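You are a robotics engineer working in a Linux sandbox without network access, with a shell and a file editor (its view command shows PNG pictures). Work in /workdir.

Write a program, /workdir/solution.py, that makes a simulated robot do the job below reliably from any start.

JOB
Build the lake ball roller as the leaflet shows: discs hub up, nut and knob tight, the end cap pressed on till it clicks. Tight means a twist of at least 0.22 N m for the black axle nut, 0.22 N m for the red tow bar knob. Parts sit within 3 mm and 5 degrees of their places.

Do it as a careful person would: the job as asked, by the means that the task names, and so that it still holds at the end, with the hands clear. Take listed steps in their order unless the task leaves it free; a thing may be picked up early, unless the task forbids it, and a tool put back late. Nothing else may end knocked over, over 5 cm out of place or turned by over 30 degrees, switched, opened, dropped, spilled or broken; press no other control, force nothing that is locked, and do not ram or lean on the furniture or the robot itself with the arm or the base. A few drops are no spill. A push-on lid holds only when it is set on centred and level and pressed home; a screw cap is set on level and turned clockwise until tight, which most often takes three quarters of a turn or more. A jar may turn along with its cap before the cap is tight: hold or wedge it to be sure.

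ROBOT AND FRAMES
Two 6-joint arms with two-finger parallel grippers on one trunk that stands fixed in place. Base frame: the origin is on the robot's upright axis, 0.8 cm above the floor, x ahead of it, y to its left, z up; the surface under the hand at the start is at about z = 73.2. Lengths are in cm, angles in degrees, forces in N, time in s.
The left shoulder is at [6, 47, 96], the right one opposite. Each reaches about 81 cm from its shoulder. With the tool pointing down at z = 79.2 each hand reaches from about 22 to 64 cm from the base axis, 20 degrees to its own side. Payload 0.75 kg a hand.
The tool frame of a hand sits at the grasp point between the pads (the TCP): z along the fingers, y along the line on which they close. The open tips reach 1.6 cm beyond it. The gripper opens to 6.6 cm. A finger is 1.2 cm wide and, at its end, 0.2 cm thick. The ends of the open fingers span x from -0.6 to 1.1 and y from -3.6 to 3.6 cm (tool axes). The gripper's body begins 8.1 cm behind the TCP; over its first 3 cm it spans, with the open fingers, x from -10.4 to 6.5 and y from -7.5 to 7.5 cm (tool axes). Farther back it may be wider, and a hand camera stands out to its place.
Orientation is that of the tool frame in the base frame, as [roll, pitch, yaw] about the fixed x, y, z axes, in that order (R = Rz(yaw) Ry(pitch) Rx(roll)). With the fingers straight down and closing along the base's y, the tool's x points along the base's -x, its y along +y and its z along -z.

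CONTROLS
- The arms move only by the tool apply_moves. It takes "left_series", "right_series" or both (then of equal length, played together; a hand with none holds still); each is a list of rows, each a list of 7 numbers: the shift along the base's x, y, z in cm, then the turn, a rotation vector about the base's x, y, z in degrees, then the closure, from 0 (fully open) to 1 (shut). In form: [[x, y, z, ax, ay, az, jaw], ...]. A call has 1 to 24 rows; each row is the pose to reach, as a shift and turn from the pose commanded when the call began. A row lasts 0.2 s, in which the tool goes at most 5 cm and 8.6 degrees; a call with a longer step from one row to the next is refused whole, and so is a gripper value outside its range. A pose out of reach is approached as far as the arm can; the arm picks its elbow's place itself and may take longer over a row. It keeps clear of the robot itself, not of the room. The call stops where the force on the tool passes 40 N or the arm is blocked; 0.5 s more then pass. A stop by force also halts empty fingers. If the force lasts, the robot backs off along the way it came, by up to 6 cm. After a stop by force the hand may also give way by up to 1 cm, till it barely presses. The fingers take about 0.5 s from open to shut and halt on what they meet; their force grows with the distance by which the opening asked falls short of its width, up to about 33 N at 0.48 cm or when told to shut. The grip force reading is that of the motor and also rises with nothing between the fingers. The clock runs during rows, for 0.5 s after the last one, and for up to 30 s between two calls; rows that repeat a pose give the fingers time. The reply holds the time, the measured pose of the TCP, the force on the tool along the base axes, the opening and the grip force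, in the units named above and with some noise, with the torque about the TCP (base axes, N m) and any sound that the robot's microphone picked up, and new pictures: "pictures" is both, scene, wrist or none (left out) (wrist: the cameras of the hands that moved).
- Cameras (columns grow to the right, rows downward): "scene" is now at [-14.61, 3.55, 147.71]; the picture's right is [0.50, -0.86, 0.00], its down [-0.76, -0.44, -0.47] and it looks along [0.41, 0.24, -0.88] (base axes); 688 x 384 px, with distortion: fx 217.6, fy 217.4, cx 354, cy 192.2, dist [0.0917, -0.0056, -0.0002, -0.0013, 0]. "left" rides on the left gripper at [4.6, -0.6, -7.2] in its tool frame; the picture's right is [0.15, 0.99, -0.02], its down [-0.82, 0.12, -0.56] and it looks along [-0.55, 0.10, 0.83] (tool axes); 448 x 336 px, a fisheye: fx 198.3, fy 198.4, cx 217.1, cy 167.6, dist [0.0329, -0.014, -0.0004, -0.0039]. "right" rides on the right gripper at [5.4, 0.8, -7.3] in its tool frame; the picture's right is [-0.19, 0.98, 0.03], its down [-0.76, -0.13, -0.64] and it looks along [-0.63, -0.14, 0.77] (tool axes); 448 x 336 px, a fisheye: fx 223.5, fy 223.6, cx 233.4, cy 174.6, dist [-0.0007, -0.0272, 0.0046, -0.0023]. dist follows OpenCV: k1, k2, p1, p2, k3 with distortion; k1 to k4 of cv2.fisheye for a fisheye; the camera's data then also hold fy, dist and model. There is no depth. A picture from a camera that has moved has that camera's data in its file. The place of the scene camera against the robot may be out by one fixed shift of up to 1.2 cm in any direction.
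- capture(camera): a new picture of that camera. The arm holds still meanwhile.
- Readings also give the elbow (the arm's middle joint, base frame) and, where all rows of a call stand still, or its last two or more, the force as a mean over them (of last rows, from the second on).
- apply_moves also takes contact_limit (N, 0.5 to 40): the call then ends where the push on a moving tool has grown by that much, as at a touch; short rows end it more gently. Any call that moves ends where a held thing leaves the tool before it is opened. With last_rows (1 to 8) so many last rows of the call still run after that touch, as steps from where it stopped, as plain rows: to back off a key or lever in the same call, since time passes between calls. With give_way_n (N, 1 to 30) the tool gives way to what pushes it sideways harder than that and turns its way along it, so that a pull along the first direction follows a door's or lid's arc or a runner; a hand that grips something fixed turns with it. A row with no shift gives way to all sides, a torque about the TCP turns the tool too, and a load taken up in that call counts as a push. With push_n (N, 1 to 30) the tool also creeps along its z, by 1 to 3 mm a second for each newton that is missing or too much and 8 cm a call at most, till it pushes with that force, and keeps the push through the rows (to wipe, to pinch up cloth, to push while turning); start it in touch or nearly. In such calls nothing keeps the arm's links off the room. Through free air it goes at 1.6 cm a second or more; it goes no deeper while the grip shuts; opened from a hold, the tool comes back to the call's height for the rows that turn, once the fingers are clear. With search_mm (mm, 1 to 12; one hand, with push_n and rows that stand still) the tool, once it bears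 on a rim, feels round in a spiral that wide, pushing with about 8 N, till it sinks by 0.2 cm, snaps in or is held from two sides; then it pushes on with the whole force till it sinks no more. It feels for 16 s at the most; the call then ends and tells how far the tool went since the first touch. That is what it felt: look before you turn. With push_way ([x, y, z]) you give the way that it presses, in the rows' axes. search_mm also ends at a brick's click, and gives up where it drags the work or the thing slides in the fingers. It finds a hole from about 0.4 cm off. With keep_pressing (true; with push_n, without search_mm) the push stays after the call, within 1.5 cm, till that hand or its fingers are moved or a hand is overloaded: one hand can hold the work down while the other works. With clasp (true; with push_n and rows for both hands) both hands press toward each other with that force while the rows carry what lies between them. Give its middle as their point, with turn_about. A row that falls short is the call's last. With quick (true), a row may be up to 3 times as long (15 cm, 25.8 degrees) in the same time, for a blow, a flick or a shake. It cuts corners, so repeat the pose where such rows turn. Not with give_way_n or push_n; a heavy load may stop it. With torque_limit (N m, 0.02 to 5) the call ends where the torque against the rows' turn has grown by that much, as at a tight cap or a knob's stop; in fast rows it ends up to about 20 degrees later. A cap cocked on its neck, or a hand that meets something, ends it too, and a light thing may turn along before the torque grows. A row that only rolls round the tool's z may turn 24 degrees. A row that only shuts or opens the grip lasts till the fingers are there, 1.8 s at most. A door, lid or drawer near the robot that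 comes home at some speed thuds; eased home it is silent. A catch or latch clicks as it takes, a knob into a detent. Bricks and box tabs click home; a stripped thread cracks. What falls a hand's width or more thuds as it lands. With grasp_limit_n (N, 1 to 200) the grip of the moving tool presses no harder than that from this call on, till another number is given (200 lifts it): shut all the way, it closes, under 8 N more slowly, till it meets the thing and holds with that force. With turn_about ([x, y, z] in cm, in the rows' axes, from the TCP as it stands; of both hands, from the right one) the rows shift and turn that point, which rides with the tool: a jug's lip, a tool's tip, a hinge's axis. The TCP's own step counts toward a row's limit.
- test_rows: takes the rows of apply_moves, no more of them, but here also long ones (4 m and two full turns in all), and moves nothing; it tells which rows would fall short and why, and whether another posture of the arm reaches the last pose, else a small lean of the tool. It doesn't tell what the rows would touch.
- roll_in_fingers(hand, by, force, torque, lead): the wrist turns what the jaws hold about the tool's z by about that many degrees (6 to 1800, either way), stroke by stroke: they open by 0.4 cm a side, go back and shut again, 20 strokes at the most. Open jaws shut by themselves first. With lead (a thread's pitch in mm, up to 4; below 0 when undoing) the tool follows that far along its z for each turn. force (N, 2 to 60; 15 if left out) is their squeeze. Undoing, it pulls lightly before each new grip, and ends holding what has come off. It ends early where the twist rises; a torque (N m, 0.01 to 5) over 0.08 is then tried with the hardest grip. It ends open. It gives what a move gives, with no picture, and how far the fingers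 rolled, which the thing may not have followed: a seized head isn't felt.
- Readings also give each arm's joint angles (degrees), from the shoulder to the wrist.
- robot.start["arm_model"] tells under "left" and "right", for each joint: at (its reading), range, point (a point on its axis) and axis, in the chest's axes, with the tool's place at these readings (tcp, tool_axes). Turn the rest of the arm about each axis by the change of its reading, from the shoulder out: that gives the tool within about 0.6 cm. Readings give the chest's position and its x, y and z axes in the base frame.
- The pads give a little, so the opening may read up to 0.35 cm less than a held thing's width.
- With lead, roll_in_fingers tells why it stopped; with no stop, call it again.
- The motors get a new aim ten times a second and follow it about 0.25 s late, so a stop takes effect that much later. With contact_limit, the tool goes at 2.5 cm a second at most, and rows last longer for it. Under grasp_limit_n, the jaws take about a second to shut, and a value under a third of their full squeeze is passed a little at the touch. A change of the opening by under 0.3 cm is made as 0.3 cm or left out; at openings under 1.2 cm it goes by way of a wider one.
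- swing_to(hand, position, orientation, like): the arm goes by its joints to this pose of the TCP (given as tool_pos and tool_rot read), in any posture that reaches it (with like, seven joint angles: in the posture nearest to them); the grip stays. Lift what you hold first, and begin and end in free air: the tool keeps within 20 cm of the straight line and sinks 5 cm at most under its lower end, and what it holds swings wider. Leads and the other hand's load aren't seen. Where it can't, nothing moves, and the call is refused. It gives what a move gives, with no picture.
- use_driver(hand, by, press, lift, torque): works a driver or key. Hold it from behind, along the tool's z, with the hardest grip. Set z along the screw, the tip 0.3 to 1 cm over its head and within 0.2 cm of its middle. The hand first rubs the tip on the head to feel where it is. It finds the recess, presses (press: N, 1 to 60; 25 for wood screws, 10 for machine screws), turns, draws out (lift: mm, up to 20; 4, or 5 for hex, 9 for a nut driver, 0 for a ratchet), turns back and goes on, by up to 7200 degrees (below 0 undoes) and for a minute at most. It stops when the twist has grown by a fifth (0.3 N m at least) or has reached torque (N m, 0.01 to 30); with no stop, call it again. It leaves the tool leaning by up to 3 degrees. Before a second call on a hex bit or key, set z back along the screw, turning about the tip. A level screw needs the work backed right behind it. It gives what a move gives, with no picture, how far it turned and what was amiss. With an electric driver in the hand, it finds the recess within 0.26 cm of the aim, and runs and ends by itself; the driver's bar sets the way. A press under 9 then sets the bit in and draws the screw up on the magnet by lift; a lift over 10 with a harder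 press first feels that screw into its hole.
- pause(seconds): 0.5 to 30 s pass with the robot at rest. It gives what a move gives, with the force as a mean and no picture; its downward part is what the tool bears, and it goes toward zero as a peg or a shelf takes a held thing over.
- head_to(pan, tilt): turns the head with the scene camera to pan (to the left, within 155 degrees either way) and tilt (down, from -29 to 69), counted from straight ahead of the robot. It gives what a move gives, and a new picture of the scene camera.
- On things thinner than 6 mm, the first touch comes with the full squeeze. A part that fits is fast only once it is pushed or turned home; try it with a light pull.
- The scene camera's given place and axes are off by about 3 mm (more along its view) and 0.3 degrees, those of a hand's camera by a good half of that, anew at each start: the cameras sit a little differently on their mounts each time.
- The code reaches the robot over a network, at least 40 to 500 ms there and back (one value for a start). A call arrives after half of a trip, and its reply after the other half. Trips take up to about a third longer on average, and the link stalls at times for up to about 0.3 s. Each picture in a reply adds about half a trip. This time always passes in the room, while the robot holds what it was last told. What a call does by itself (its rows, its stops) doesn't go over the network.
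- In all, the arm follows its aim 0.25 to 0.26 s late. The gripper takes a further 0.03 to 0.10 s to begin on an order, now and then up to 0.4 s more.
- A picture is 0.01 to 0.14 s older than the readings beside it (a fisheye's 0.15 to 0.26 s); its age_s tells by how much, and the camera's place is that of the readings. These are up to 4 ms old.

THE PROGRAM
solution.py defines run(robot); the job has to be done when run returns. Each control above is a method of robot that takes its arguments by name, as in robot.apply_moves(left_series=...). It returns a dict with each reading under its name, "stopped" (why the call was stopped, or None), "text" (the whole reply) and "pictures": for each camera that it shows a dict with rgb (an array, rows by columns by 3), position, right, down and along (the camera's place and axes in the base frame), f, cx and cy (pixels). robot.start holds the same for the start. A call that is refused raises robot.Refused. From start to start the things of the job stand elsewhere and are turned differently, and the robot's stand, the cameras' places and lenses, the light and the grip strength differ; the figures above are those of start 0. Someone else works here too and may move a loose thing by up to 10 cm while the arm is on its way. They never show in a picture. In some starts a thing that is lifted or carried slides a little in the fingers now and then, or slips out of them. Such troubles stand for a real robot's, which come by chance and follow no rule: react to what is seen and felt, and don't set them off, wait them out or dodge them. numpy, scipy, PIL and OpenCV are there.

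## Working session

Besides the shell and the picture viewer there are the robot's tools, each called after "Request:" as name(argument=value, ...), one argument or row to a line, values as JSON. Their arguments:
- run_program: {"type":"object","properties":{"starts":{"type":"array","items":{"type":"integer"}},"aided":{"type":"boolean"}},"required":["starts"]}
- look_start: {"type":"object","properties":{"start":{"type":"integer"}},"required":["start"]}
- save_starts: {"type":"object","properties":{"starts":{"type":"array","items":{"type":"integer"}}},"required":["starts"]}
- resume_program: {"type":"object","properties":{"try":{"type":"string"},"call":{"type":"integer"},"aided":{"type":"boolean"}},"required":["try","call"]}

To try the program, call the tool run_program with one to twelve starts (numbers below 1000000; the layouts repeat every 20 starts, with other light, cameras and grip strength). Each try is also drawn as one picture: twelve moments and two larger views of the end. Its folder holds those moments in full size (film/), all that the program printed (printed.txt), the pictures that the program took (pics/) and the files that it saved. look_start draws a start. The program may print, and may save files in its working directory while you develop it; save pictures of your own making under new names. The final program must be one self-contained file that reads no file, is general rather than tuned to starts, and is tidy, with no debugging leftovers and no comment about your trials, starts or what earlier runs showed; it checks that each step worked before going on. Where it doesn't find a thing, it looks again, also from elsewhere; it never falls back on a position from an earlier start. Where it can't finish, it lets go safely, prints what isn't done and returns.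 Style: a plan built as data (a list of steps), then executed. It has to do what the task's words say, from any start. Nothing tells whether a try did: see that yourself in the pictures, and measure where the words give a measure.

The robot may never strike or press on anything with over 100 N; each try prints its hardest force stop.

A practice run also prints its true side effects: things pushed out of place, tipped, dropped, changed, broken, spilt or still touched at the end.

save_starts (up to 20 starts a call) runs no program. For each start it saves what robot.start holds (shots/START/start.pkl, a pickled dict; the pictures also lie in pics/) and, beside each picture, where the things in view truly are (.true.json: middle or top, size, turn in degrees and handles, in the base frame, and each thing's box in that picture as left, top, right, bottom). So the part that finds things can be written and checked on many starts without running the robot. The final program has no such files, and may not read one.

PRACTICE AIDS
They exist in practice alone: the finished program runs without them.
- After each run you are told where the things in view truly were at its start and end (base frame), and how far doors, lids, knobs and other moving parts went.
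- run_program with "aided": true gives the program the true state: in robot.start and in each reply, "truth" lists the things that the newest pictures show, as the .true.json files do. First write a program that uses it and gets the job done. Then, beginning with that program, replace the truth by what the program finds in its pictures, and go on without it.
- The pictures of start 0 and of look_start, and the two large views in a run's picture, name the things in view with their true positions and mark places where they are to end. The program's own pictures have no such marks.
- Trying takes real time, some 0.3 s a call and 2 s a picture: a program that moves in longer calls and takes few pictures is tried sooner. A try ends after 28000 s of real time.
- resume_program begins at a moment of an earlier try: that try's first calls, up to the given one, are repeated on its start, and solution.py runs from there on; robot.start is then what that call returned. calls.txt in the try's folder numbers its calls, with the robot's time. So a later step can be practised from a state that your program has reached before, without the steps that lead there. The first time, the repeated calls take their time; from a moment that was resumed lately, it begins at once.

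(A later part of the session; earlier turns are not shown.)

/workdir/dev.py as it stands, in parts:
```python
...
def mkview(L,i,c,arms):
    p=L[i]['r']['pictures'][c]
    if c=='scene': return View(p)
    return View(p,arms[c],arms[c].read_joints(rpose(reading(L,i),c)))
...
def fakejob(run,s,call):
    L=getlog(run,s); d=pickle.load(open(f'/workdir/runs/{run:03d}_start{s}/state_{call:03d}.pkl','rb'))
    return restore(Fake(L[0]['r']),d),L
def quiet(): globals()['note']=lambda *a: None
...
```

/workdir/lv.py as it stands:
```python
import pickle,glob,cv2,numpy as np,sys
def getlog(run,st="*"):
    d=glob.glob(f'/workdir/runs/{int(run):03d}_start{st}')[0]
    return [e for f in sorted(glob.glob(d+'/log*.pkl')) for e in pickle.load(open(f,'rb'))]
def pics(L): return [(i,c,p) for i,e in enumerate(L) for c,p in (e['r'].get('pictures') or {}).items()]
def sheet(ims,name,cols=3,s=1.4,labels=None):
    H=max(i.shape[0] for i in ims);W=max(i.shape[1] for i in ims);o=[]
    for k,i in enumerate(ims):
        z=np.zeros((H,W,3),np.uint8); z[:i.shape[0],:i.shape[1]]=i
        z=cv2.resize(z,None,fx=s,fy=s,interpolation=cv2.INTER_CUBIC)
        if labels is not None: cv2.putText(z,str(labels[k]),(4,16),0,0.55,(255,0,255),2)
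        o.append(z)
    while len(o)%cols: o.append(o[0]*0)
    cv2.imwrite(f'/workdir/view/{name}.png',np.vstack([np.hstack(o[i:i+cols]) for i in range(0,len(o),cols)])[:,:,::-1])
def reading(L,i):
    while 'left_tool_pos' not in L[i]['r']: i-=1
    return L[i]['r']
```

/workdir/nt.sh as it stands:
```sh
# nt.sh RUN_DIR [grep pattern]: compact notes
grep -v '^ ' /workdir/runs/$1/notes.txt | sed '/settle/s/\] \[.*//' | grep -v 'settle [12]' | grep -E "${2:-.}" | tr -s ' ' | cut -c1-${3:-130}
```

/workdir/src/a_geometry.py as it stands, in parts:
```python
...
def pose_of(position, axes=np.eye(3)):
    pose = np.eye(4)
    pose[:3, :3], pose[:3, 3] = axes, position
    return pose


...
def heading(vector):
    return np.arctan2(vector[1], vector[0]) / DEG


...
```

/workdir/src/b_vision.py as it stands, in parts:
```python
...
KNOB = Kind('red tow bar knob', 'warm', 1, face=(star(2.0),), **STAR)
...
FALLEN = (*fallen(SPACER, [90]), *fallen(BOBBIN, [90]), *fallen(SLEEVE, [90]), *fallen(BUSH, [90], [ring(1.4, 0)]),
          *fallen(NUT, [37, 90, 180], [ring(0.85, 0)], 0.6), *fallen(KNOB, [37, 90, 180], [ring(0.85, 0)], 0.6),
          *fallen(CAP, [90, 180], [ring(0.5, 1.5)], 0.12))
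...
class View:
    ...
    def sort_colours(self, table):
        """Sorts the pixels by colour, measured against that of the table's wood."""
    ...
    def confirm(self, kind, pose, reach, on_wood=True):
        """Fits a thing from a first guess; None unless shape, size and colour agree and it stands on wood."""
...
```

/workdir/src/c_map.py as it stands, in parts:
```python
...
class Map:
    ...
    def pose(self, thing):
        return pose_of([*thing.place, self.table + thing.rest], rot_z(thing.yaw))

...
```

```bash
cd /workdir && cat src/c_map.py src/e_hand.py; sh nt.sh 033_start124 '.' 200 | sed -n 428,470p
```

```text
# ---------------------------------------------------------------------------------------------
# The map: where things stand, adjusted together with the errors of the arms and cameras
# ---------------------------------------------------------------------------------------------

@dataclass(eq=False)
class Thing:
    """A thing on the table, as all pictures together show it."""
    kind: Kind
    place: np.ndarray           # x and y of its foot
    yaw: float
    rest: float                 # height of its foot over the table
    there: bool = True
    credit: float = 0.0         # summed quality of its sightings
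    misses: int = 0
    nearest: float = 1e3        # distance of the closest sighting


class Map:
    """The pictures of the table and the things found in them."""

    SCENE_SPREAD = np.array([0.7, 0.7, 0.7, 0.3, 0.3, 0.3])
    VIEW_SPREAD = np.array([0.07, 0.07, 0.07, 0.15, 0.15, 0.15])
    TABLE = 74.0

    def __init__(self, arms):
        self.arms, self.views, self.things = arms, [], []
        self.table, self.scene_error = self.TABLE, np.zeros(6)

    def pose(self, thing):
        return pose_of([*thing.place, self.table + thing.rest], rot_z(thing.yaw))

    def middle(self, thing):
        return carry(self.pose(thing), thing.kind.middle)

    def place_view(self, view):
        if view.arm:
            view.pose = view.arm.true_pose(view.q, view.torque) @ view.mount
        else:
            shift, turn = self.scene_error[:3], rot(self.scene_error[3:])
            view.pose = pose_of(view.given[:3, 3] + shift, turn @ view.given[:3, :3])

    def present(self, kind):
        """The things of a kind that are believed to be on the table, fallen or not, the surest first."""
        things = [t for t in self.things if t.there and t.kind.name == kind.name]
        return sorted(things, key=lambda t: t.misses - t.credit)

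    def move(self, thing, pose):
        """Notes that a thing is known to stand elsewhere now."""
        thing.there = False
        self.things.append(Thing(thing.kind, pose[:2, 3], heading(pose[:, 0]), thing.rest, credit=3, nearest=16))

    def add(self, view, kinds, work):
        """Takes a picture into the map, but for what is seen within the blocks of the work."""
        self.place_view(view)
        view.sort_colours(self.table)
        settled = sum(v.arm is view.arm and len(v.sightings) > 3 for v in self.views) >= 3
        self.views.append(view)
        if view.arm and not settled:
            self.anchor(view)
        expected = [(t.kind, self.pose(t)) for t in self.things if t.there and self.faces(view, t)]
        sightings = [s for s in view.find(kinds, self.table, expected) if not self.on_frame(s.kind, s.pose[:2, 3])]
        if work:
            sightings = [s for s in sightings
                         if distances(np.linspace(carry(s.pose, s.kind.middle), view.eye, 60), work).min() > 0]
        shown = self.match(view, sightings, 1.2 if settled else 2.0, True)
        for thing, sighting in shown.items():
            thing.credit, thing.misses = thing.credit + sighting.quality, 0
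            distance = np.linalg.norm(self.middle(thing) - view.eye)
            if distance < 1.2 * thing.nearest:
                thing.kind, thing.yaw, thing.nearest = sighting.kind, heading(sighting.pose[:, 0]), distance
        self.adjust()
        for thing in self.things:
            if thing.there and thing not in shown and self.faces(view, thing) and self.shows_bare(view, thing):
                thing.misses += 1
                thing.there = thing.misses < min(2, thing.credit)
            thing.there = thing.there and not self.on_frame(thing.kind, thing.place) and not self.doubles(thing)
        return shown

    def doubles(self, thing):
        """Whether a surer thing stands in the same place."""
        return any(t.there and t.credit > thing.credit and gap(t.place, thing.place) < 1.3 for t in self.things)

    def anchor(self, view):
        """Ties a picture from a barely known arm to the things that cannot be mistaken."""
        for kinds, gate in (((ORANGE, GREEN, KNOB, BOBBIN, BAR), 6.0), (KINDS, 2.5)):
            self.match(view, view.find(kinds, self.table), gate, False)
            self.adjust()

    def match(self, view, sightings, gate, extend):
        shown = {}
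        for sighting in sorted(sightings, key=lambda s: -s.quality):
            known = [t for t in self.present(sighting.kind) if t not in shown]
            thing = min(known, key=lambda t: gap(t.place, sighting.pose[:, 3]), default=None)
            if thing is None or gap(thing.place, sighting.pose[:, 3]) > gate:
                if not extend:
                    continue
                kind, pose = sighting.kind, sighting.pose
                thing = Thing(kind, pose[:2, 3].copy(), heading(pose[:, 0]), kind.rest)
                self.things.append(thing)
            shown[thing] = sighting
        view.sightings = [[thing, sighting.pixel, 1.0] for thing, sighting in shown.items()]
        return shown

    def shows_bare(self, view, thing):
        """Whether the picture shows plain wood where the thing should be."""
        middle = self.middle(thing)
        pixels = view.project(middle + 0.6 * (carry(self.pose(thing), thing.kind.body) - middle))
        return view.inside(pixels).all() and view.sample(view.wood, pixels).mean() > 0.85

    def faces(self, view, thing):
        middle = self.middle(thing)
        return gap(middle, view.eye) < 1.5 * (view.eye[2] - self.table) and view.inside(view.project(middle))

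    def frame(self):
        """Pose of the clamped frame, x pointing from the tow bar to the axle; None until it is found."""
        clamps = self.present(CLAMP)
        pairs = [(a, b) for a, b in product(clamps, clamps)
                 if a.place[1] > b.place[1] and abs(gap(a.place, b.place) - CLAMP_SPAN) < 1.2]
        if not pairs:
            return None
        a, b = max(pairs, key=lambda pair: min(t.credit for t in pair))
        return pose_of([*(a.place + b.place) / 2, self.table], rot_z(heading(a.place - b.place)))

    def on_frame(self, kind, place):
        frame = self.frame()
        if frame is None or kind is CLAMP:
            return False
        along, across = (place - frame[:2, 3]) @ frame[:2, :2]
        return abs(along) < CLAMP_SPAN / 2 + 2 and abs(across) < 1.8

    def adjust(self, rounds=3):
        """Bundle adjustment of the arms' errors, the scene camera, the table's height and the things' places."""
        size = len(Arm.SPREAD)
        first = {arm: i * size for i, arm in enumerate(self.arms)}
        scene = len(self.arms) * size
        table = scene + 6
        column = {thing: table + 1 + 2 * i for i, thing in enumerate(self.things)}
        places = np.zeros(2 * len(column))
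        stiffness = np.r_[np.tile(Arm.SPREAD, len(self.arms)), self.SCENE_SPREAD, 1.0, places + 50] ** -2.0
        for _ in range(rounds):
            state = np.hstack([*(arm.error for arm in self.arms), self.scene_error, self.table - self.TABLE, places])
            normal, pull = np.diag(stiffness), -stiffness * state
            for view in self.views:
                if not view.sightings:
                    continue
                points = np.array([self.middle(thing) for thing, _, _ in view.sightings])
                pixels = view.project(points)
                miss = (np.array([pixel for _, pixel, _ in view.sightings]) - pixels).ravel()
                slopes = np.stack([view.project(points + 1e-3 * way) - pixels for way in np.eye(3)], 2) * 1e3
                arms = points - (view.tool[:3, 3] if view.arm else view.eye)
                by_pose = np.concatenate([-slopes, np.cross(slopes, arms[:, None]) * DEG], 2).reshape(-1, 6)
                rows = np.zeros((len(miss), len(state)))
                if view.arm:
                    rows[:, first[view.arm]:first[view.arm] + size] = by_pose @ view.sensitivity
                else:
                    rows[:, scene:table] = by_pose
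                rows[:, table] = slopes[:, :, 2].ravel()
                for i, (thing, _, _) in enumerate(view.sightings):
                    rows[2 * i:2 * i + 2, column[thing]:column[thing] + 2] = slopes[i, :, :2]
                blur = 0.3 ** 2 + (0.04 * np.linalg.norm(slopes, axis=(1, 2))) ** 2
                noise = np.repeat(blur / [weight for _, _, weight in view.sightings], 2)
                trust = np.linalg.inv(np.diag(noise) + by_pose * self.VIEW_SPREAD ** 2 @ by_pose.T)
                normal += rows.T @ trust @ rows
                pull += rows.T @ trust @ miss
                view.last = rows, trust, miss, noise, blur
            change = np.linalg.solve(normal, pull)
            for arm in self.arms:
                arm.error += change[first[arm]:first[arm] + size]
            self.scene_error += change[scene:table]
            self.table += change[table]
            for thing, at in column.items():
                thing.place = thing.place + change[at:at + 2]
            for view in self.views:
                self.place_view(view)
                if view.sightings:
                    rows, trust, miss, noise, blur = view.last
                    left = (noise * (trust @ (miss - rows @ change))).reshape(-1, 2)
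                    for entry, error in zip(view.sightings, (left ** 2).sum(1) / blur):
                        entry[2] = 1 / (1 + error / 5)


# ---------------------------------------------------------------------------------------------
# Moving a hand
# ---------------------------------------------------------------------------------------------

class Trouble(Exception):
    """A step did not work."""


class Hand:
    """Drives one arm. Its joints trail their command by friction, which is learnt and made up for."""

    OPEN = 6.6
    TRAIL = np.array([0.16, 0.8, 0.5, 0.18, 0.25, 0.22])
    DROOP = np.array([0.0, 0.3, 0.4, 0.0, 0.0, 0.0])
    DROOP_PER_NM = np.array([0.0, 0.1, 0.0, 0.0, 0.0, 0.0])

    def __init__(self, robot, name):
        self.robot, self.name = robot, name
        self.arm = Arm(name, np.add(robot.start['chest position'], robot.start['arm_model'][name]['point'][1]))
        self.jaw, self.load, self.heard = 0.0, None, ''
        self.lost = None        # kind of the part that has just slipped out
        self.way_out = None     # pose to go straight back to from a tight place
        self.way = np.ones(6)   # sense in which each joint went last
        self.learnt = {1: np.zeros(6), -1: np.zeros(6)}
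        self.read(robot.start)
        self.aim = self.arm.read_pose(self.q)

    def read(self, reply):
        self.reply = reply
        self.heard += str(reply.get('heard') or '')
        axes = Rotation.from_euler('xyz', reply[self.name + '_tool_rot'], degrees=True).as_matrix()
        self.q = self.arm.read_joints(pose_of(reply[self.name + '_tool_pos'], axes))
        self.width = reply[self.name + '_width']

    @property
    def pose(self):
        return self.arm.true_pose(self.q)

    @property
    def azimuth(self):
        return heading(self.pose[:, 1]) + 90

    @property
    def twist(self):
        """Torque against a clockwise turn about the vertical: the mean of two ways to read it."""
        moment, along = np.array(self.reply[self.name + '_moment']), self.pose[:3, 2]
        return (moment[2] + moment @ along / along[2]) / 2

    @property
    def clicked(self):
        return 'click' in self.heard or 'snap' in self.heard

    @property
    def lag(self):
        return wrap(self.q - self.arm.read_joints(self.aim))

    def usual_lag(self, q, way):
        learnt = np.where(way > 0, self.learnt[1], self.learnt[-1])
        return self.DROOP + self.DROOP_PER_NM * self.arm.levers(q)[1] - way * self.TRAIL + learnt

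    def send(self, aims, picture=False, **options):
        """Plays commanded poses, one a row. Returns why it stopped early, or None."""
        poses = [self.aim]
        for aim in aims:
            last = poses[-1]
            shift, turn = motion(last, aim)
            parts = 1 + int(max(np.linalg.norm(shift) / 4.9, np.linalg.norm(turn) / 8.4))
            poses += [blend(last, aim, (part + 1) / parts) for part in range(parts)]
        poses = poses[1:]
        while poses:
            count = 1
            while count < min(24, len(poses)) and np.linalg.norm(motion(self.aim, poses[count])[1]) < 150:
                count += 1
            batch, poses = poses[:count], poses[count:]
            rows = [np.hstack([*motion(self.aim, pose), self.jaw]).tolist() for pose in batch]
            extra = {'pictures': 'wrist'} if picture and not poses else {}
            self.read(self.robot.apply_moves(**{self.name + '_series': rows}, **options, **extra))
            self.aim = batch[-1]
            stopped = self.reply['stopped'] or next((line for line in self.reply if 'out of reach' in line), None)
            if stopped:
                note('STOP', stopped)
                self.regain()
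            if self.load and self.width < self.load.kind.span - 0.9:
                self.lost, self.load = self.load.kind, None
                raise Trouble(f'the {self.lost.name} slipped out of the fingers')
            if stopped:
                return stopped
        return None

    def regain(self):
        """Commands the pose that the tool has, after a call that left the command unknown."""
        q = self.q
        self.aim = self.arm.read_pose(q)
        turn = Rotation.from_matrix(self.aim[:3, :3]).as_euler('xyz', degrees=True)
        self.read(self.robot.swing_to(hand=self.name, position=self.aim[:3, 3].tolist(), orientation=turn.tolist(),
                                      like=np.insert(q, 2, 0).tolist()))

    def follow(self, postures, keep=False, learn=True, hold=1, **options):
        """Goes through joint readings, one a row. With keep, joints that go on as before keep their present lag."""
        way, mark, last = self.way.copy(), self.q.copy(), self.q
        kept, actual = np.full(6, keep), self.lag - self.usual_lag(self.q, self.way)
        run, aims = np.zeros(6), []
        for q in postures:
            turned = (q - mark) * way < -0.12
            way[turned] *= -1
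            mark = np.where(turned | ((q - mark) * way > 0), q, mark)
            run = np.where(turned, 0, run) + (q - last) * way
            kept &= ~turned
            aims.append(self.arm.read_pose(q - self.usual_lag(q, way) - kept * actual))
            last = q
        stopped = self.send(aims + aims[-1:] * hold, **options)
        self.way = way
        if learn and not stopped:
            surprise = np.clip(self.lag - self.usual_lag(self.q, way), -0.8, 0.8) * (run > 1.0)
            for sign, learnt in self.learnt.items():
                learnt += 0.4 * surprise * (way == sign)
        return stopped

    def travel(self, goal, space, **options):
        """Goes to a posture by a way that keeps clear, slower where there is little room."""
        corners = space.route(self.q, goal)
        if corners is None:
            raise Trouble(f'the {self.name} arm finds no clear way')
        postures = [self.q]
        for a, b in zip(corners, corners[1:]):
            length = effort(a, b) + 1e-6
            marks = paces(length, lambda s: np.clip(1.6 * space.clearance(a + (b - a) * s / length), 1.0, 4.5),
                          b is corners[-1])
            postures += [a + (b - a) * s / length for s in marks]
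        stopped = self.follow(postures[1:], **options)
        if stopped:
            back = postures[np.argmin([effort(q, self.q) for q in postures])::-1]
            self.follow(back[:7], learn=False)
            raise Trouble(f'the {self.name} arm was stopped on its way: {stopped}')

    def posture(self, pose):
        q = self.arm.joints(pose, -8)
        if q is None:
            raise Trouble(f'the {self.name} arm cannot reach')
        return q

    def line(self, start, end, pace):
        """Joint readings along the straight way between two true poses."""
        shift, turn = motion(start, end)
        length = max(np.linalg.norm(shift), 0.3 * np.linalg.norm(turn), 1e-6)
        return [self.posture(blend(start, end, mark / length)) for mark in paces(length, lambda s: pace, True)]

    def slide(self, end, pace=2.0, start=None, **options):
        return self.follow(self.line(self.pose if start is None else start, end, pace), keep=True, **options)

    def sink(self, end, pace, **options):
        """Goes down to a pose along the vertical through it, and stops at a hard touch."""
        start = shifted(end, (self.pose[2, 3] - end[2, 3]) * UP)
        return self.slide(end, pace, start, learn=False, contact_limit=20, **options)

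    def miss(self, pose, point):
        return carry(self.pose, point) - carry(pose, point)

    def settle(self, pose, point, tolerance, rise=1.5):
        """Brings a point of the tool to its place by a run-up from above, repeated until it is near enough."""
        goal, higher = self.posture(pose), self.posture(shifted(pose, 0.5 * UP))
        way = np.where(abs(goal - higher) > 0.03, np.sign(goal - higher), self.way)
        run_up = np.clip(goal - higher, -1, 1) * 2 * rise + way * [0.45, 0.3, 0.3, 0.7, 0.7, 0.7]
        back = self.arm.read_pose(goal - run_up - self.usual_lag(goal, -way))
        lag, offset = self.usual_lag(goal, way), np.zeros(3)
        forth = [self.arm.read_pose(goal - run_up * share - lag) for share in (0.7, 0.45, 0.25, 0.12, 0.04, 0, 0)]
        for attempt in range(4):
            stopped = self.send([shifted(aim, offset) for aim in [back, back] + forth])
            if stopped:
                raise Trouble(f'the {self.name} arm was stopped: {stopped}')
            self.way = way.copy()
            miss = self.miss(pose, point)
            note('settle', attempt, miss, self.q - goal)
            if np.hypot(*miss[:2]) < tolerance and abs(miss[2]) < 0.1 + tolerance:
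                break
            offset = np.clip(offset - miss * (0.9 if attempt == 0 else 0.6), [-0.8, -0.8, -0.4], 0.8)

    def grip(self, width, hold=3, **options):
        self.jaw = float(np.clip(1 - width / self.OPEN, 0, 1))
        return self.send([self.aim] * hold, **options)

    def release(self, width):
        self.load = None
        self.grip(width)

    def withdraw(self, **options):
        way_out, self.way_out = self.way_out, None
        if way_out is not None:
            self.slide(way_out, **options)

    def view(self):
        """The picture of the last reply, or a new one."""
        if self.name not in (self.reply.get('pictures') or {}):
            self.send([self.aim], picture=True)
        return View(self.reply['pictures'][self.name], self.arm, self.q)


def paces(length, limit, gentle_end):
    """Marks along a way, with steps no longer than limit(mark), easing in and out."""
    marks, at = [], 0.0
    while at < length:
        at += min(limit(at), 0.8 + 1.2 * at, (0.08 if gentle_end else 1.5) + 0.5 * (length - at))
        marks.append(min(at, length))
    return np.array(marks)

560 ===== screw on red tow bar knob (tow bar)
561 tip [-0.04 0.02 0. ] 0.7525609
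564 pick right red tow bar knob [ 40.99 -18.04] [152.76 99.96 35. 5.79 0. 0. 0. ]
566 inspect red tow bar knob [ 41.03 -18.04 74.31] 0.99
567 down [0.39 0.21 0.1 ]
568 settle 0 [0.51 0.03 0.14
570 grip 2.98
570 inspect red tow bar knob [ 41.22 -17.99 74.23] 0.83
572 regard [-0. 0. -0.] 0.92 0.00
573 put [39. 3.5 74.31] [39.33 3.76 74.73] [180.31 97.19 3.14]
577 pick left red tow bar knob [39.33 3.76] [ 36.81 397.15 35. 4.48 0. 0. 0. ]
579 inspect red tow bar knob [39. 4.72 74.28] 0.76
579 pick left red tow bar knob [39. 4.72] [ 8.58 399.12 35. 4.84 0. 0. 0. ]
580 inspect red tow bar knob [39.03 4.77 74.31] 0.79
581 down [0.11 0.13 0.05]
582 grip 3.19
582 inspect red tow bar knob [39.19 4.25 74.32] 0.54
584 inspect red tow bar knob [39.24 4.31 74.33] 0.81
584 pick left red tow bar knob [39.15 4.56] [ 18.83 222.34 35. 2.56 0. 0. -0. ]
586 pick left red tow bar knob [39.24 4.39] [ 69.57 128.28 0. 6.6 0. 37. 37. ]
588 pick left red tow bar knob [39.26 4.37] [ 12.37 224.29 35. 2.84 0. 0. -0. ]
590 pick left red tow bar knob [39.26 4.37] [ 69.62 127.67 0. 6.58 0. 37. 37. ]
592 pick left red tow bar knob [39.26 4.36] [ 13.25 223.58 35. 2.69 0. 0. -0. ]
594 pick left red tow bar knob [39.26 4.37] [ 69.62 127.41 0. 6.57 0. 37. 37. ]
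596 pick left red tow bar knob [39.26 4.36] [ 12.22 224.47 35. 2.88 0. 0. -0. ]
598 TROUBLE the red tow bar knob cannot be picked up
601 tip [ 0.06 -0.02 0. ] 0.7542697
601 pick left red tow bar knob [39.26 4.36] [ 73.12 127.29 0. 6.57 0. 37. 37. ]
603 pick left red tow bar knob [39.26 4.36] [ 12.29 224.26 35. 2.86 0. 0. -0. ]
605 pick left red tow bar knob [39.26 4.36] [ 69.62 127.77 0. 6.57 0. 37. 37. ]
607 pick left red tow bar knob [39.26 4.35] [ 12.02 224.5 35. 2.92 0. 0. -0. ]
609 pick left red tow bar knob [39.26 4.36] [ 69.61 127.7 0. 6.57 0. 37. 37. ]
610 pick left red tow bar knob [39.26 4.35] [ 12.3 224.21 35. 2.85 0. 0. -0. ]
612 pick left red tow bar knob [39.26 4.36] [ 69.63 127.65 0. 6.57 0. 37. 37. ]
614 pick left red tow bar knob [39.26 4.35] [ 11.88 224.65 35. 2.95 0. 0. -0. ]
616 pick left red tow bar knob [39.26 4.36] [ 69.64 127.12 0. 6.56 0. 37. 37. ]
618 pick left red tow bar knob [39.26 4.35] [ 12.44 224.12 35. 2.84 0. 0. -0. ]
620 TROUBLE the red tow bar knob cannot be picked up
623 tip [-0.02 0. 0. ] 0.8351088
623 pick left red tow bar knob [39.26 4.36] [ 73.11 127.54 0. 6.56 0. 37. 37. ]
625 pick left red tow bar knob [39.26 4.35] [ 12.34 224.23 35. 2.85 0. 0. -0. ]
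627 pick left red tow bar knob [39.26 4.36] [ 69.64 127.03 0. 6.56 0. 37. 37. ]
629 pick left red tow bar knob [39.26 4.35] [ 12.49 224.11 35. 2.82 0. 0. -0. ]
```

```bash
cd /workdir && cat t_pic.py; grep -n "" runs/033_start124/calls.txt | sed -n 570,592p | cut -c1-200; python3 t_pic.py 033 124 578 579 581 583 585 587 589 591
```

```text
# t_pic.py RUN START CALL... : the pictures at or just before these calls
import sys,os
from lv import *
import numpy as np, cv2
ims=[]
args=sys.argv[1:]
groups=' '.join(args).split('+')
for g in groups:
    run,s,*calls=map(int,g.split()); L=getlog(run,s); P=pics(L)
    for c in calls:
        i,cam,p=[x for x in P if x[0]<=c][-1]
        im=cv2.resize(np.array(p['rgb']),(448,336)); cv2.putText(im,f'{s}:{i}',(4,16),0,0.55,(255,255,0),2); ims.append(im)
n=min(3,len(ims)); ims+=[ims[0]*0]*(-len(ims)%n)
if os.path.exists('view/a.png'): os.remove('view/a.png')
cv2.imwrite('view/a.png',np.vstack([np.hstack(ims[i:i+n]) for i in range(0,len(ims),n)])[...,::-1])
570:570 1674.2 s apply_moves
571:571 1676.6 s apply_moves
572:572 1680.3 s apply_moves
573:573 1682.7 s apply_moves
574:574 1684.1 s apply_moves
575:575 1686.4 s apply_moves
576:576 1691.9 s apply_moves
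577:577 1693.9 s apply_moves
578:578 1699.5 s apply_moves
579:579 1703.6 s apply_moves
580:580 1706.0 s apply_moves
581:581 1708.7 s apply_moves
582:582 1710.1 s apply_moves
583:583 1711.7 s apply_moves
584:584 1714.1 s apply_moves
585:585 1720.0 s apply_moves
586:586 1724.6 s apply_moves
587:587 1731.7 s apply_moves
588:588 1733.2 s apply_moves
589:589 1739.3 s apply_moves
590:590 1740.9 s apply_moves
591:591 1748.2 s apply_moves
592:592 1749.2 s apply_moves
```

View /workdir/view/a.png

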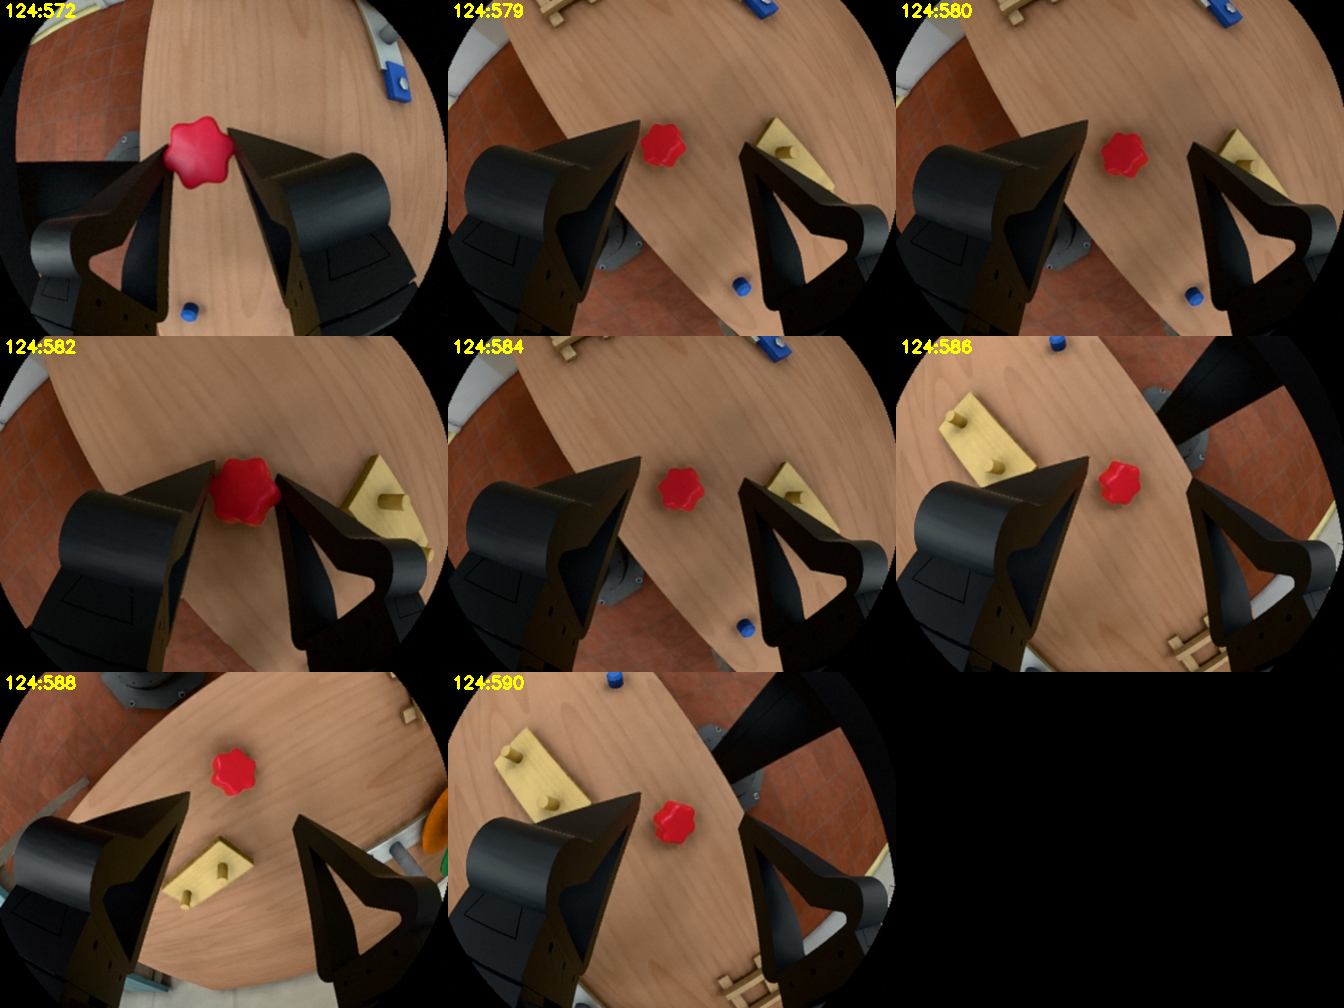

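```bash
cd /workdir && cat dev.py | head -70; ls runs/033_start124 | head -40; grep -h " put " runs/03[03]_*/notes.txt | head -60
```

```text
import glob,pickle,sys,time,re,json
for f in sorted(glob.glob('/workdir/src/[a-g]_*.py')): exec(compile(open(f).read(),f,'exec'))
from lv import getlog,pics,reading,sheet
np.set_printoptions(precision=2,suppress=True,linewidth=220)
def mkarms(): return {'left':Arm('left',[6,47,96]),'right':Arm('right',[6,-47,96])}
def rpose(r,h): return pose_of(r[h+'_tool_pos'],Rotation.from_euler('xyz',r[h+'_tool_rot'],degrees=True).as_matrix())
def mkview(L,i,c,arms):
    p=L[i]['r']['pictures'][c]
    if c=='scene': return View(p)
    return View(p,arms[c],arms[c].read_joints(rpose(reading(L,i),c)))
def truth(run,s,which='start'):
    T={}
    for c in ('scene','left','right'):
        for t in json.load(open(f'/workdir/shots/{s%20}/pics/000_{c}.true.json'))['things']: T[tuple(t['centre'])]=t
    return list(T.values())
def draw(v,items,s=2,box=None):
    im=cv2.resize(v.rgb,None,fx=s,fy=s,interpolation=cv2.INTER_CUBIC)
    for pts,col in items:
        for u in v.project(pts): cv2.circle(im,tuple(np.int32((u+.5)*s-.5)),0 if s<3 else 1,col,-1)
    return im
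def survey(run,s):
    L=getlog(run,s); arms=mkarms(); M=Map(list(arms.values()))
    for i,c,p in pics(L):
        if i==0 or L[i]['tag']=='shape': continue
        v=mkview(L,i,c,arms); v.shown=M.add(v); v.i=i
    return M,arms,L
def note(*a): print(*[np.round(x,2) if isinstance(x,(np.ndarray,float)) else x for x in a])
_src=open('/workdir/logwrap.py').read(); exec(_src[_src.index('def restore'):])
class Fake:
    def __init__(s,start): s.start=start
def fakejob(run,s,call):
    L=getlog(run,s); d=pickle.load(open(f'/workdir/runs/{run:03d}_start{s}/state_{call:03d}.pkl','rb'))
    return restore(Fake(L[0]['r']),d),L
def quiet(): globals()['note']=lambda *a: None
def layouts():
    out={}
    for run in (22,23):
        for d in sorted(glob.glob(f'/workdir/runs/{run:03d}_start*')):
            s=int(d.split('start')[1]); out[s%20]=(run,s,int(sorted(glob.glob(d+'/state_*'))[1][-7:-4]))
    return dict(sorted(out.items()))
def lightjob(run,s,call):
    L=pickle.load(open(f'/workdir/runs/{run:03d}_start{s}/log00.pkl','rb')); job=restore(Fake(L[0]['r']),pickle.load(open(f'/workdir/runs/{run:03d}_start{s}/state_{call:03d}.pkl','rb')))
    i=[i for i,c,p in pics(L) if c=='scene'][1]; v=mkview(L,i,'scene',None); job.map.place_view(v); v.sort_colours(job.map.table)
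    job.look_round=lambda *a: v; job.survey(); return job
calls.txt
film
film.png
log00.pkl
log01.pkl
log02.pkl
log03.pkl
log04.pkl
log05.pkl
log06.pkl
log07.pkl
log08.pkl
notes.txt
pics
printed.txt
solution.py
state_000.pkl
state_024.pkl
state_044.pkl
state_062.pkl
state_079.pkl
state_096.pkl
state_1005.pkl
state_1008.pkl
state_115.pkl
state_139.pkl
state_163.pkl
state_203.pkl
state_243.pkl
state_266.pkl
state_304.pkl
state_333.pkl
state_350.pkl
state_416.pkl
state_438.pkl
state_560.pkl
state_961.pkl
30 put [36.   35.   72.96] [36.29 34.63 72.98] [26.49 68.21  2.42]
41 put [31.5  -7.   72.94] [31.58 -7.13 72.98] [ 39.46 241.29   2.73]
174 put [30.  -5.5 73. ] [30.09 -5.2  73.06] [176.03 114.58   3.51]
234 put [30.   -5.5  73.04] [30.12 -5.36 73.11] [179.78 114.58   3.43]
33 put [40.5  42.5  73.48] [40.65 42.54 73.56] [ 35.15 232.58   3.54]
44 put [45.   -2.5  73.47] [44.84 -2.64 73.28] [ 44.23 -21.77   2.42]
208 put [30.   -7.   73.33] [30.06 -6.94 73.46] [187.95 113.96   2.46]
327 put [31.5  -4.   73.34] [31.38 -3.89 73.47] [178.66 110.56   7.32]
391 put [34.5  -5.5  73.33] [34.61 -5.29 73.25] [201.59 148.49   2.58]
630 put [34.5  57.5  73.31] [34.62 57.41 73.74] [34.05 98.25  4.58]
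39 put [34.5  50.   74.09] [34.68 50.18 74.2 ] [68.93 77.99  1.61]
188 put [31.5   0.5  74.04] [31.56  0.57 74.02] [186.6  148.73   2.65]
230 put [31.5  -2.5  74.07] [31.44 -2.4  74.04] [43.56 51.25  3.07]
276 put [31.5 -2.5 74. ] [31.53 -2.4  74.09] [188.84 123.25   3.7 ]
351 put [43.5  -4.   73.99] [43.42 -4.02 73.93] [185.11 -23.68   3.71]
32 put [31.5   5.   74.45] [31.46  5.08 74.41] [ 28.1  217.27   3.07]
41 put [31.5  14.   74.34] [31.59 13.95 74.33] [ 49.58 157.7    2.22]
50 put [54.    0.5  74.34] [53.89  0.39 74.28] [ 77.33 171.91   1.21]
198 put [ 27.   -14.5   74.33] [ 27.07 -14.25  74.33] [184.08 138.86   3.2 ]
249 put [ 27.   -14.5   74.36] [ 27.04 -14.35  74.32] [189.63 126.86   3.98]
306 put [51.    0.5  74.38] [51.03  0.65 74.55] [183.97  86.06   2.58]
386 put [28.5 -2.5 74.4] [28.2  -2.68 74.24] [183.07 144.45   4.28]
164 put [40.5   9.5  74.17] [40.52  9.66 74.26] [187.15  24.63   4.29]
195 put [39.    3.5  74.12] [39.12  3.83 74.43] [185.47   1.2    2.56]
247 put [39.    3.5  74.12] [39.08  3.66 74.47] [188.2   13.2    2.53]
375 put [39.    3.5  74.14] [39.05  3.71 74.31] [178.76  97.2    3.09]
590 put [39.    3.5  74.15] [39.1   3.49 74.17] [181.39  97.2    3.09]
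33 put [33.   -1.   73.57] [33.12 -1.14 73.65] [ 44.6  233.37   2.96]
45 put [49.5  36.5  73.57] [49.57 36.33 73.57] [ 78.02 262.45   1.27]
176 put [31.5  -4.   73.57] [31.47 -4.   73.6 ] [184.32 134.58   2.24]
225 put [31.5  -4.   73.54] [31.4  -4.04 73.52] [174.91 206.58   5.53]
261 put [ 33.   -11.5   73.54] [ 33.03 -11.33  73.53] [185.08 300.79   3.27]
308 put [40.5   0.5  73.56] [40.52  0.54 73.56] [199.8   12.59   3.98]
361 put [34.5  -2.5  73.53] [34.32 -2.5  73.56] [199.65 107.95   5.29]
598 put [ 33.   -11.5   73.53] [ 33.03 -11.44  73.64] [183.57 144.79   4.11]
729 put [31.5  -4.   73.54] [31.7  -3.88 73.67] [172.03 128.58   4.59]
32 put [33.   60.5  74.44] [32.93 60.45 74.39] [ 33.49 116.57   4.64]
194 put [39.    6.5  74.47] [38.88  6.77 74.53] [187.61  21.17   2.48]
518 put [31.5  -1.   74.44] [31.5  -0.89 74.37] [179.82 147.98   5.81]
28 put [36.   12.5  74.24] [36.1  12.23 74.35] [32.56 47.01  2.92]
193 put [31.5  -1.   74.29] [31.38 -0.94 74.29] [182.5  111.98   2.22]
33 put [46.5  45.5  73.26] [46.66 45.53 73.19] [103.15  27.88   2.28]
46 put [30.   -4.   73.27] [30.12 -4.01 73.3 ] [ 43.9  223.18   2.32]
59 put [37.5  50.   73.21] [37.42 49.92 73.17] [ 44.9  155.44   2.84]
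187 put [31.5   2.   73.26] [31.57  1.99 73.21] [188.8  137.52   2.76]
253 put [31.5  -4.   73.27] [31.42 -4.   73.27] [175.77 212.55   6.36]
304 put [31.5 -4.  73.3] [31.37 -4.03 73.28] [175.34 146.55   4.11]
338 put [31.5  -4.   73.28] [31.39 -3.93 73.26] [172.04 110.55   8.47]
608 put [31.5 -4.  73.3] [31.52 -3.99 73.29] [175.7  110.55   4.58]
33 put [40.5  62.   73.41] [40.79 62.22 73.46] [ 41.1  311.5    2.78]
109 put [49.5  -4.   73.41] [49.54 -4.11 73.41] [188.22  88.46   4.37]
165 put [48.    0.5  73.42] [47.87  0.59 73.43] [176.11  84.09   3.26]
219 put [48.    0.5  73.39] [48.07  0.71 73.52] [182.1   84.09   3.27]
32 put [39.   53.   74.13] [39.15 53.09 74.18] [ 34.19 154.31   3.3 ]
140 put [31.5  -8.5  73.96] [31.35 -8.54 73.95] [184.97 162.67   2.89]
191 put [31.5  -8.5  73.97] [31.51 -8.48 73.9 ] [187.02 162.67   2.88]
259 put [30.   -7.   73.98] [29.95 -7.   73.98] [174.73 155.95   3.53]
290 put [30.   -7.   73.97] [29.91 -6.86 73.96] [183.82 155.95   3.55]
323 put [30.   -7.   73.97] [30.1  -6.79 73.95] [174.38 113.95   6.14]
354 put [31.5  63.5  73.96] [31.33 63.61 73.93] [ 47.35 242.92   4.52]
```

```bash
cd /workdir && cat > tmp_a.py <<'EOF'
from dev import *
import dev
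dev.quiet()
job,L=fakejob(33,124,560)
arms={'left':job.left.arm,'right':job.right.arm}
T=job.map.table
F=[k for k in FALLEN if k.name==KNOB.name]
for i,c,p in pics(L):
    if 578<=i<=592 or 675<=i<=690:
        v=mkview(L,i,c,arms); v.sort_colours(T)
        out=[]
        for k in [KNOB]+F:
            s=v.confirm(k,pose_of([39.2,4.4,T] if i<682 else [40.35,6.75,T]),4.0)
            out.append('-' if s is None else f'{k.tilt}: q{s.quality:.2f} s{s.support:.2f} sc{s.scale:.2f} yaw{heading(s.pose[:,0]):.0f} {s.pose[:2,3]}')
        print(i,out)
EOF
OMP_NUM_THREADS=1 python3 tmp_a.py; grep -h "inspect \(red\|black axle\)" runs/03[03]_*/notes.txt | awk '{print $NF}' | sort | uniq -c | tr '\n' ' '
```

```text
579 ['0.0: q0.78 s0.91 sc0.98 yaw39 [39.    4.71]', '37: q0.85 s0.96 sc0.97 yaw126 [38.97  4.75]', '-', '180: q0.17 s0.91 sc1.03 yaw9 [39.08  4.71]']
580 ['0.0: q0.86 s0.93 sc0.99 yaw39 [39.05  4.75]', '37: q0.88 s0.98 sc0.97 yaw126 [39.02  4.77]', '-', '180: q0.15 s0.93 sc1.05 yaw9 [39.14  4.68]']
582 ['0.0: q0.14 s0.69 sc0.99 yaw42 [39.21  4.21]', '37: q0.18 s0.76 sc0.98 yaw130 [39.17  4.23]', '-', '-']
584 ['0.0: q0.87 s0.93 sc0.99 yaw-18 [39.26  4.28]', '37: q0.84 s0.95 sc0.98 yaw131 [39.23  4.3 ]', '-', '180: q0.14 s0.93 sc1.05 yaw12 [39.38  4.2 ]']
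586 ['0.0: q0.79 s0.89 sc0.97 yaw-21 [39.33  4.3 ]', '37: q0.86 s0.94 sc0.99 yaw128 [39.31  4.38]', '-', '180: q0.22 s0.89 sc1.02 yaw9 [39.23  4.33]']
588 ['0.0: q0.92 s0.95 sc0.99 yaw-16 [39.32  4.32]', '37: q0.88 s0.98 sc0.97 yaw132 [39.28  4.34]', '-', '180: q0.31 s0.93 sc1.04 yaw14 [39.58  4.15]']
590 ['0.0: q0.79 s0.89 sc0.97 yaw39 [39.34  4.29]', '37: q0.82 s0.92 sc0.99 yaw128 [39.3   4.36]', '-', '180: q0.24 s0.89 sc1.02 yaw9 [39.24  4.32]']
592 ['0.0: q0.90 s0.93 sc0.98 yaw-17 [39.33  4.29]', '37: q0.82 s0.93 sc0.97 yaw132 [39.27  4.32]', '-', '180: q0.34 s0.95 sc1.04 yaw13 [39.58  4.12]']
675 ['0.0: q0.90 s0.93 sc0.98 yaw-16 [39.33  4.32]', '37: q0.85 s0.96 sc0.97 yaw132 [39.28  4.34]', '-', '180: q0.30 s0.93 sc1.04 yaw13 [39.59  4.14]']
677 ['0.0: q0.79 s0.88 sc0.96 yaw-21 [39.3   4.32]', '37: q0.83 s0.92 sc0.99 yaw127 [39.26  4.4 ]', '-', '180: q0.24 s0.88 sc1.02 yaw9 [39.2   4.37]']
679 ['0.0: q0.87 s0.89 sc0.99 yaw-17 [39.36  4.31]', '37: q0.88 s0.98 sc0.97 yaw132 [39.31  4.34]', '-', '180: q0.26 s0.91 sc1.04 yaw14 [39.63  4.13]']
683 ['-', '-', '-', '-']
687 ['0.0: q0.91 s0.98 sc0.97 yaw10 [40.32  6.73]', '37: q0.81 s0.96 sc0.95 yaw-138 [40.32  6.73]', '-', '180: q0.45 s0.98 sc1.02 yaw-19 [40.41  6.72]']
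688 ['0.0: q0.87 s0.96 sc0.95 yaw11 [40.35  6.72]', '37: q0.77 s0.94 sc0.94 yaw163 [40.34  6.73]', '-', '180: q0.39 s0.96 sc1.01 yaw41 [40.39  6.63]']
690 ['-', '-', '-', '-']
      1 0.54       1 0.62       2 0.63       2 0.64       3 0.65       5 0.66       3 0.67       6 0.68       1 0.70       4 0.71       1 0.72       2 0.73       1 0.75       4 0.76       3 0.78       3 0.79       1 0.80       6 0.81       2 0.82       5 0.83       7 0.84       7 0.85       8 0.86       6 0.87       8 0.88      15 0.89      13 0.90       8 0.91      11 0.92       5 0.93       4 0.94       4 0.95       1 0.96       5 0.97       8 0.99      38 1.00 
```

```bash
cd /workdir && sh nt.sh 033_start125 '.' 160 | awk '/===== press on/{f=1} f' | head -60; cat runs/033_start125/printed.txt | tail -8; grep -h "shows blue" runs/03[0-3]_*/notes.txt | awk '{print $(NF-1), $NF}' | tr '\n' ';'
```

```text
740 ===== press on blue end cap (axle)
741 inspect black axle nut [49.05 12.52 96.64] 0.88
744 pick right blue end cap [ 39.42 -18.67] [152.96 102. 35. 4.59 0. 0. 0. ]
746 inspect blue end cap [ 39.41 -18.68 73.4 ] 1.00
747 down [0.42 0.2 0.33]
748 settle 0 [0.46 0.09 0.18
750 grip 1.48
750 inspect blue end cap [ 39.57 -18.62 73.43] 1.00
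752 regard [-0.01 0.02 -0.06] 0.93 0.00
753 put [31.5 -4. 73.41] [31.54 -3.74 73.48] [172.25 116.54 4.56]
757 pick left blue end cap [31.54 -3.74] [ 31.13 248.99 35. 3.05 0. 0. -0. ]
759 inspect blue end cap [31.5 -3.87 73.41] 1.00
760 down [ 0.01 -0.04 0.06]
761 grip 1.48
761 inspect blue end cap [31.51 -3.87 73.42] 0.93
762 approach [ 8.19 353.71 0. 25.75 35.13]
765 regard [-0.02 0.01 -0.04] 0.92 0.00
767 held [-0.04 -0.09 0.03] 0.00 [ 1.5 -1.2 4.3]
767 past 26.60 0 0.03
768 held [-0.05 -0.09 0.03] 0.00 [ 2.4 -1.9 4.3]
771 shows blue end cap 0.22 0.36
772 shows blue end cap 0.00 0.00
774 shows blue end cap 0.00 0.00
794 TROUBLE the blue end cap is not seen in its place
795 shows blue end cap 0.00 0.50
796 shows blue end cap 0.00 0.50
798 shows blue end cap 0.00 0.00
818 TROUBLE the blue end cap is not seen in its place
819 shows blue end cap 0.00 0.44
820 shows blue end cap 0.00 0.44
822 shows blue end cap 0.00 0.00
842 TROUBLE the blue end cap is not seen in its place
843 shows blue end cap 0.00 0.37
844 shows blue end cap 0.00 0.43
846 shows blue end cap 0.00 0.00
866 TROUBLE the blue end cap is not seen in its place
867 shows blue end cap 0.00 0.52
869 settle 0 [-0.01 -0.06 0.02
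870 press 0.80 [0.04 0.07 0.76] [ 1.2 -1.9 4. 0.13 0.18 0.07] 
871 press 0.60 [-0. 0.15 0.16] [-4.7 5.2 -0.6 0.05 0.01 -0.05] 
872 press 0.40 [ 0.2 -0.05 0.26] [ 8.6 -9.7 2.8 0.13 0.18 0.06] 
873 press 0.20 [0.11 0.04 0.16] [ 10.6 -10.7 3.1 0.09 0.18 0.06] 
874 press 0.00 [0.03 0.06 0.19] [10.6 -9.2 3.9 0.08 0.16 0.05] 
875 press -0.20 [0. 0.01 0.2 ] [-2.4 3.1 1.6 0.12 0.17 0.06] 
876 press -0.40 [ 0.14 -0.09 0.11] [ 1.2 -0.8 10.7 0.21 0.09 0.07] 
877 press -0.60 [ 0.16 -0.06 0.05] [ 4.5 -3. 13.8 0.09 0.07 0.07] 
878 press -0.80 [ 0.24 -0.01 -0.01] [ 0.7 1.2 17.3 -0.18 -0.21 -0.11] 
879 press -1.00 [ 0.23 0. -0.02] [ 4.2 -3.6 27.9 -0.01 -0.22 -0.1 ] snap
882 shows blue end cap 0.00 0.39
883 shows blue end cap 0.00 0.44
885 shows blue end cap 0.00 0.07
905 TROUBLE the blue end cap is not seen in its place
906 shows blue end cap 0.00 0.46
907 shows blue end cap 0.00 0.50
909 shows blue end cap 0.00 0.00
929 TROUBLE the blue end cap is not seen in its place
press on blue end cap (axle): the blue end cap is not seen in its place
press on blue end cap (axle): the blue end cap is not seen in its place
press on blue end cap (axle): the blue end cap is not seen in its place
press on blue end cap (axle): the blue end cap is not seen in its place
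press on blue end cap (axle): the blue end cap is not seen in its place
press on blue end cap (axle): the blue end cap is not seen in its place
Stopped because the blue end cap is not seen in its place. Not done: press on blue end cap (axle)
0.69 1.00;0.83 1.00;1.00 1.00;0.94 0.90;0.94 1.00;0.92 1.00;0.47 1.00;0.94 1.00;1.00 1.00;0.94 1.00;0.61 1.00;0.69 1.00;0.78 1.00;0.97 1.00;0.92 1.00;0.94 1.00;0.50 1.00;0.39 1.00;0.94 1.00;0.89 1.00;0.92 1.00;0.94 1.00;0.89 1.00;0.92 1.00;0.89 1.00;0.97 1.00;1.00 1.00;0.97 1.00;0.89 1.00;0.92 1.00;0.69 1.00;0.75 1.00;0.97 1.00;0.97 1.00;0.22 0.36;0.00 0.00;0.00 0.00;0.00 0.50;0.00 0.50;0.00 0.00;0.00 0.44;0.00 0.44;0.00 0.00;0.00 0.37;0.00 0.43;0.00 0.00;0.00 0.52;0.00 0.39;0.00 0.44;0.00 0.07;0.00 0.46;0.00 0.50;0.00 0.00;
```

```bash
cd /workdir && python3 t_pic.py 033 125 765 770 771 772 774 882
```

```text
(no output)
```

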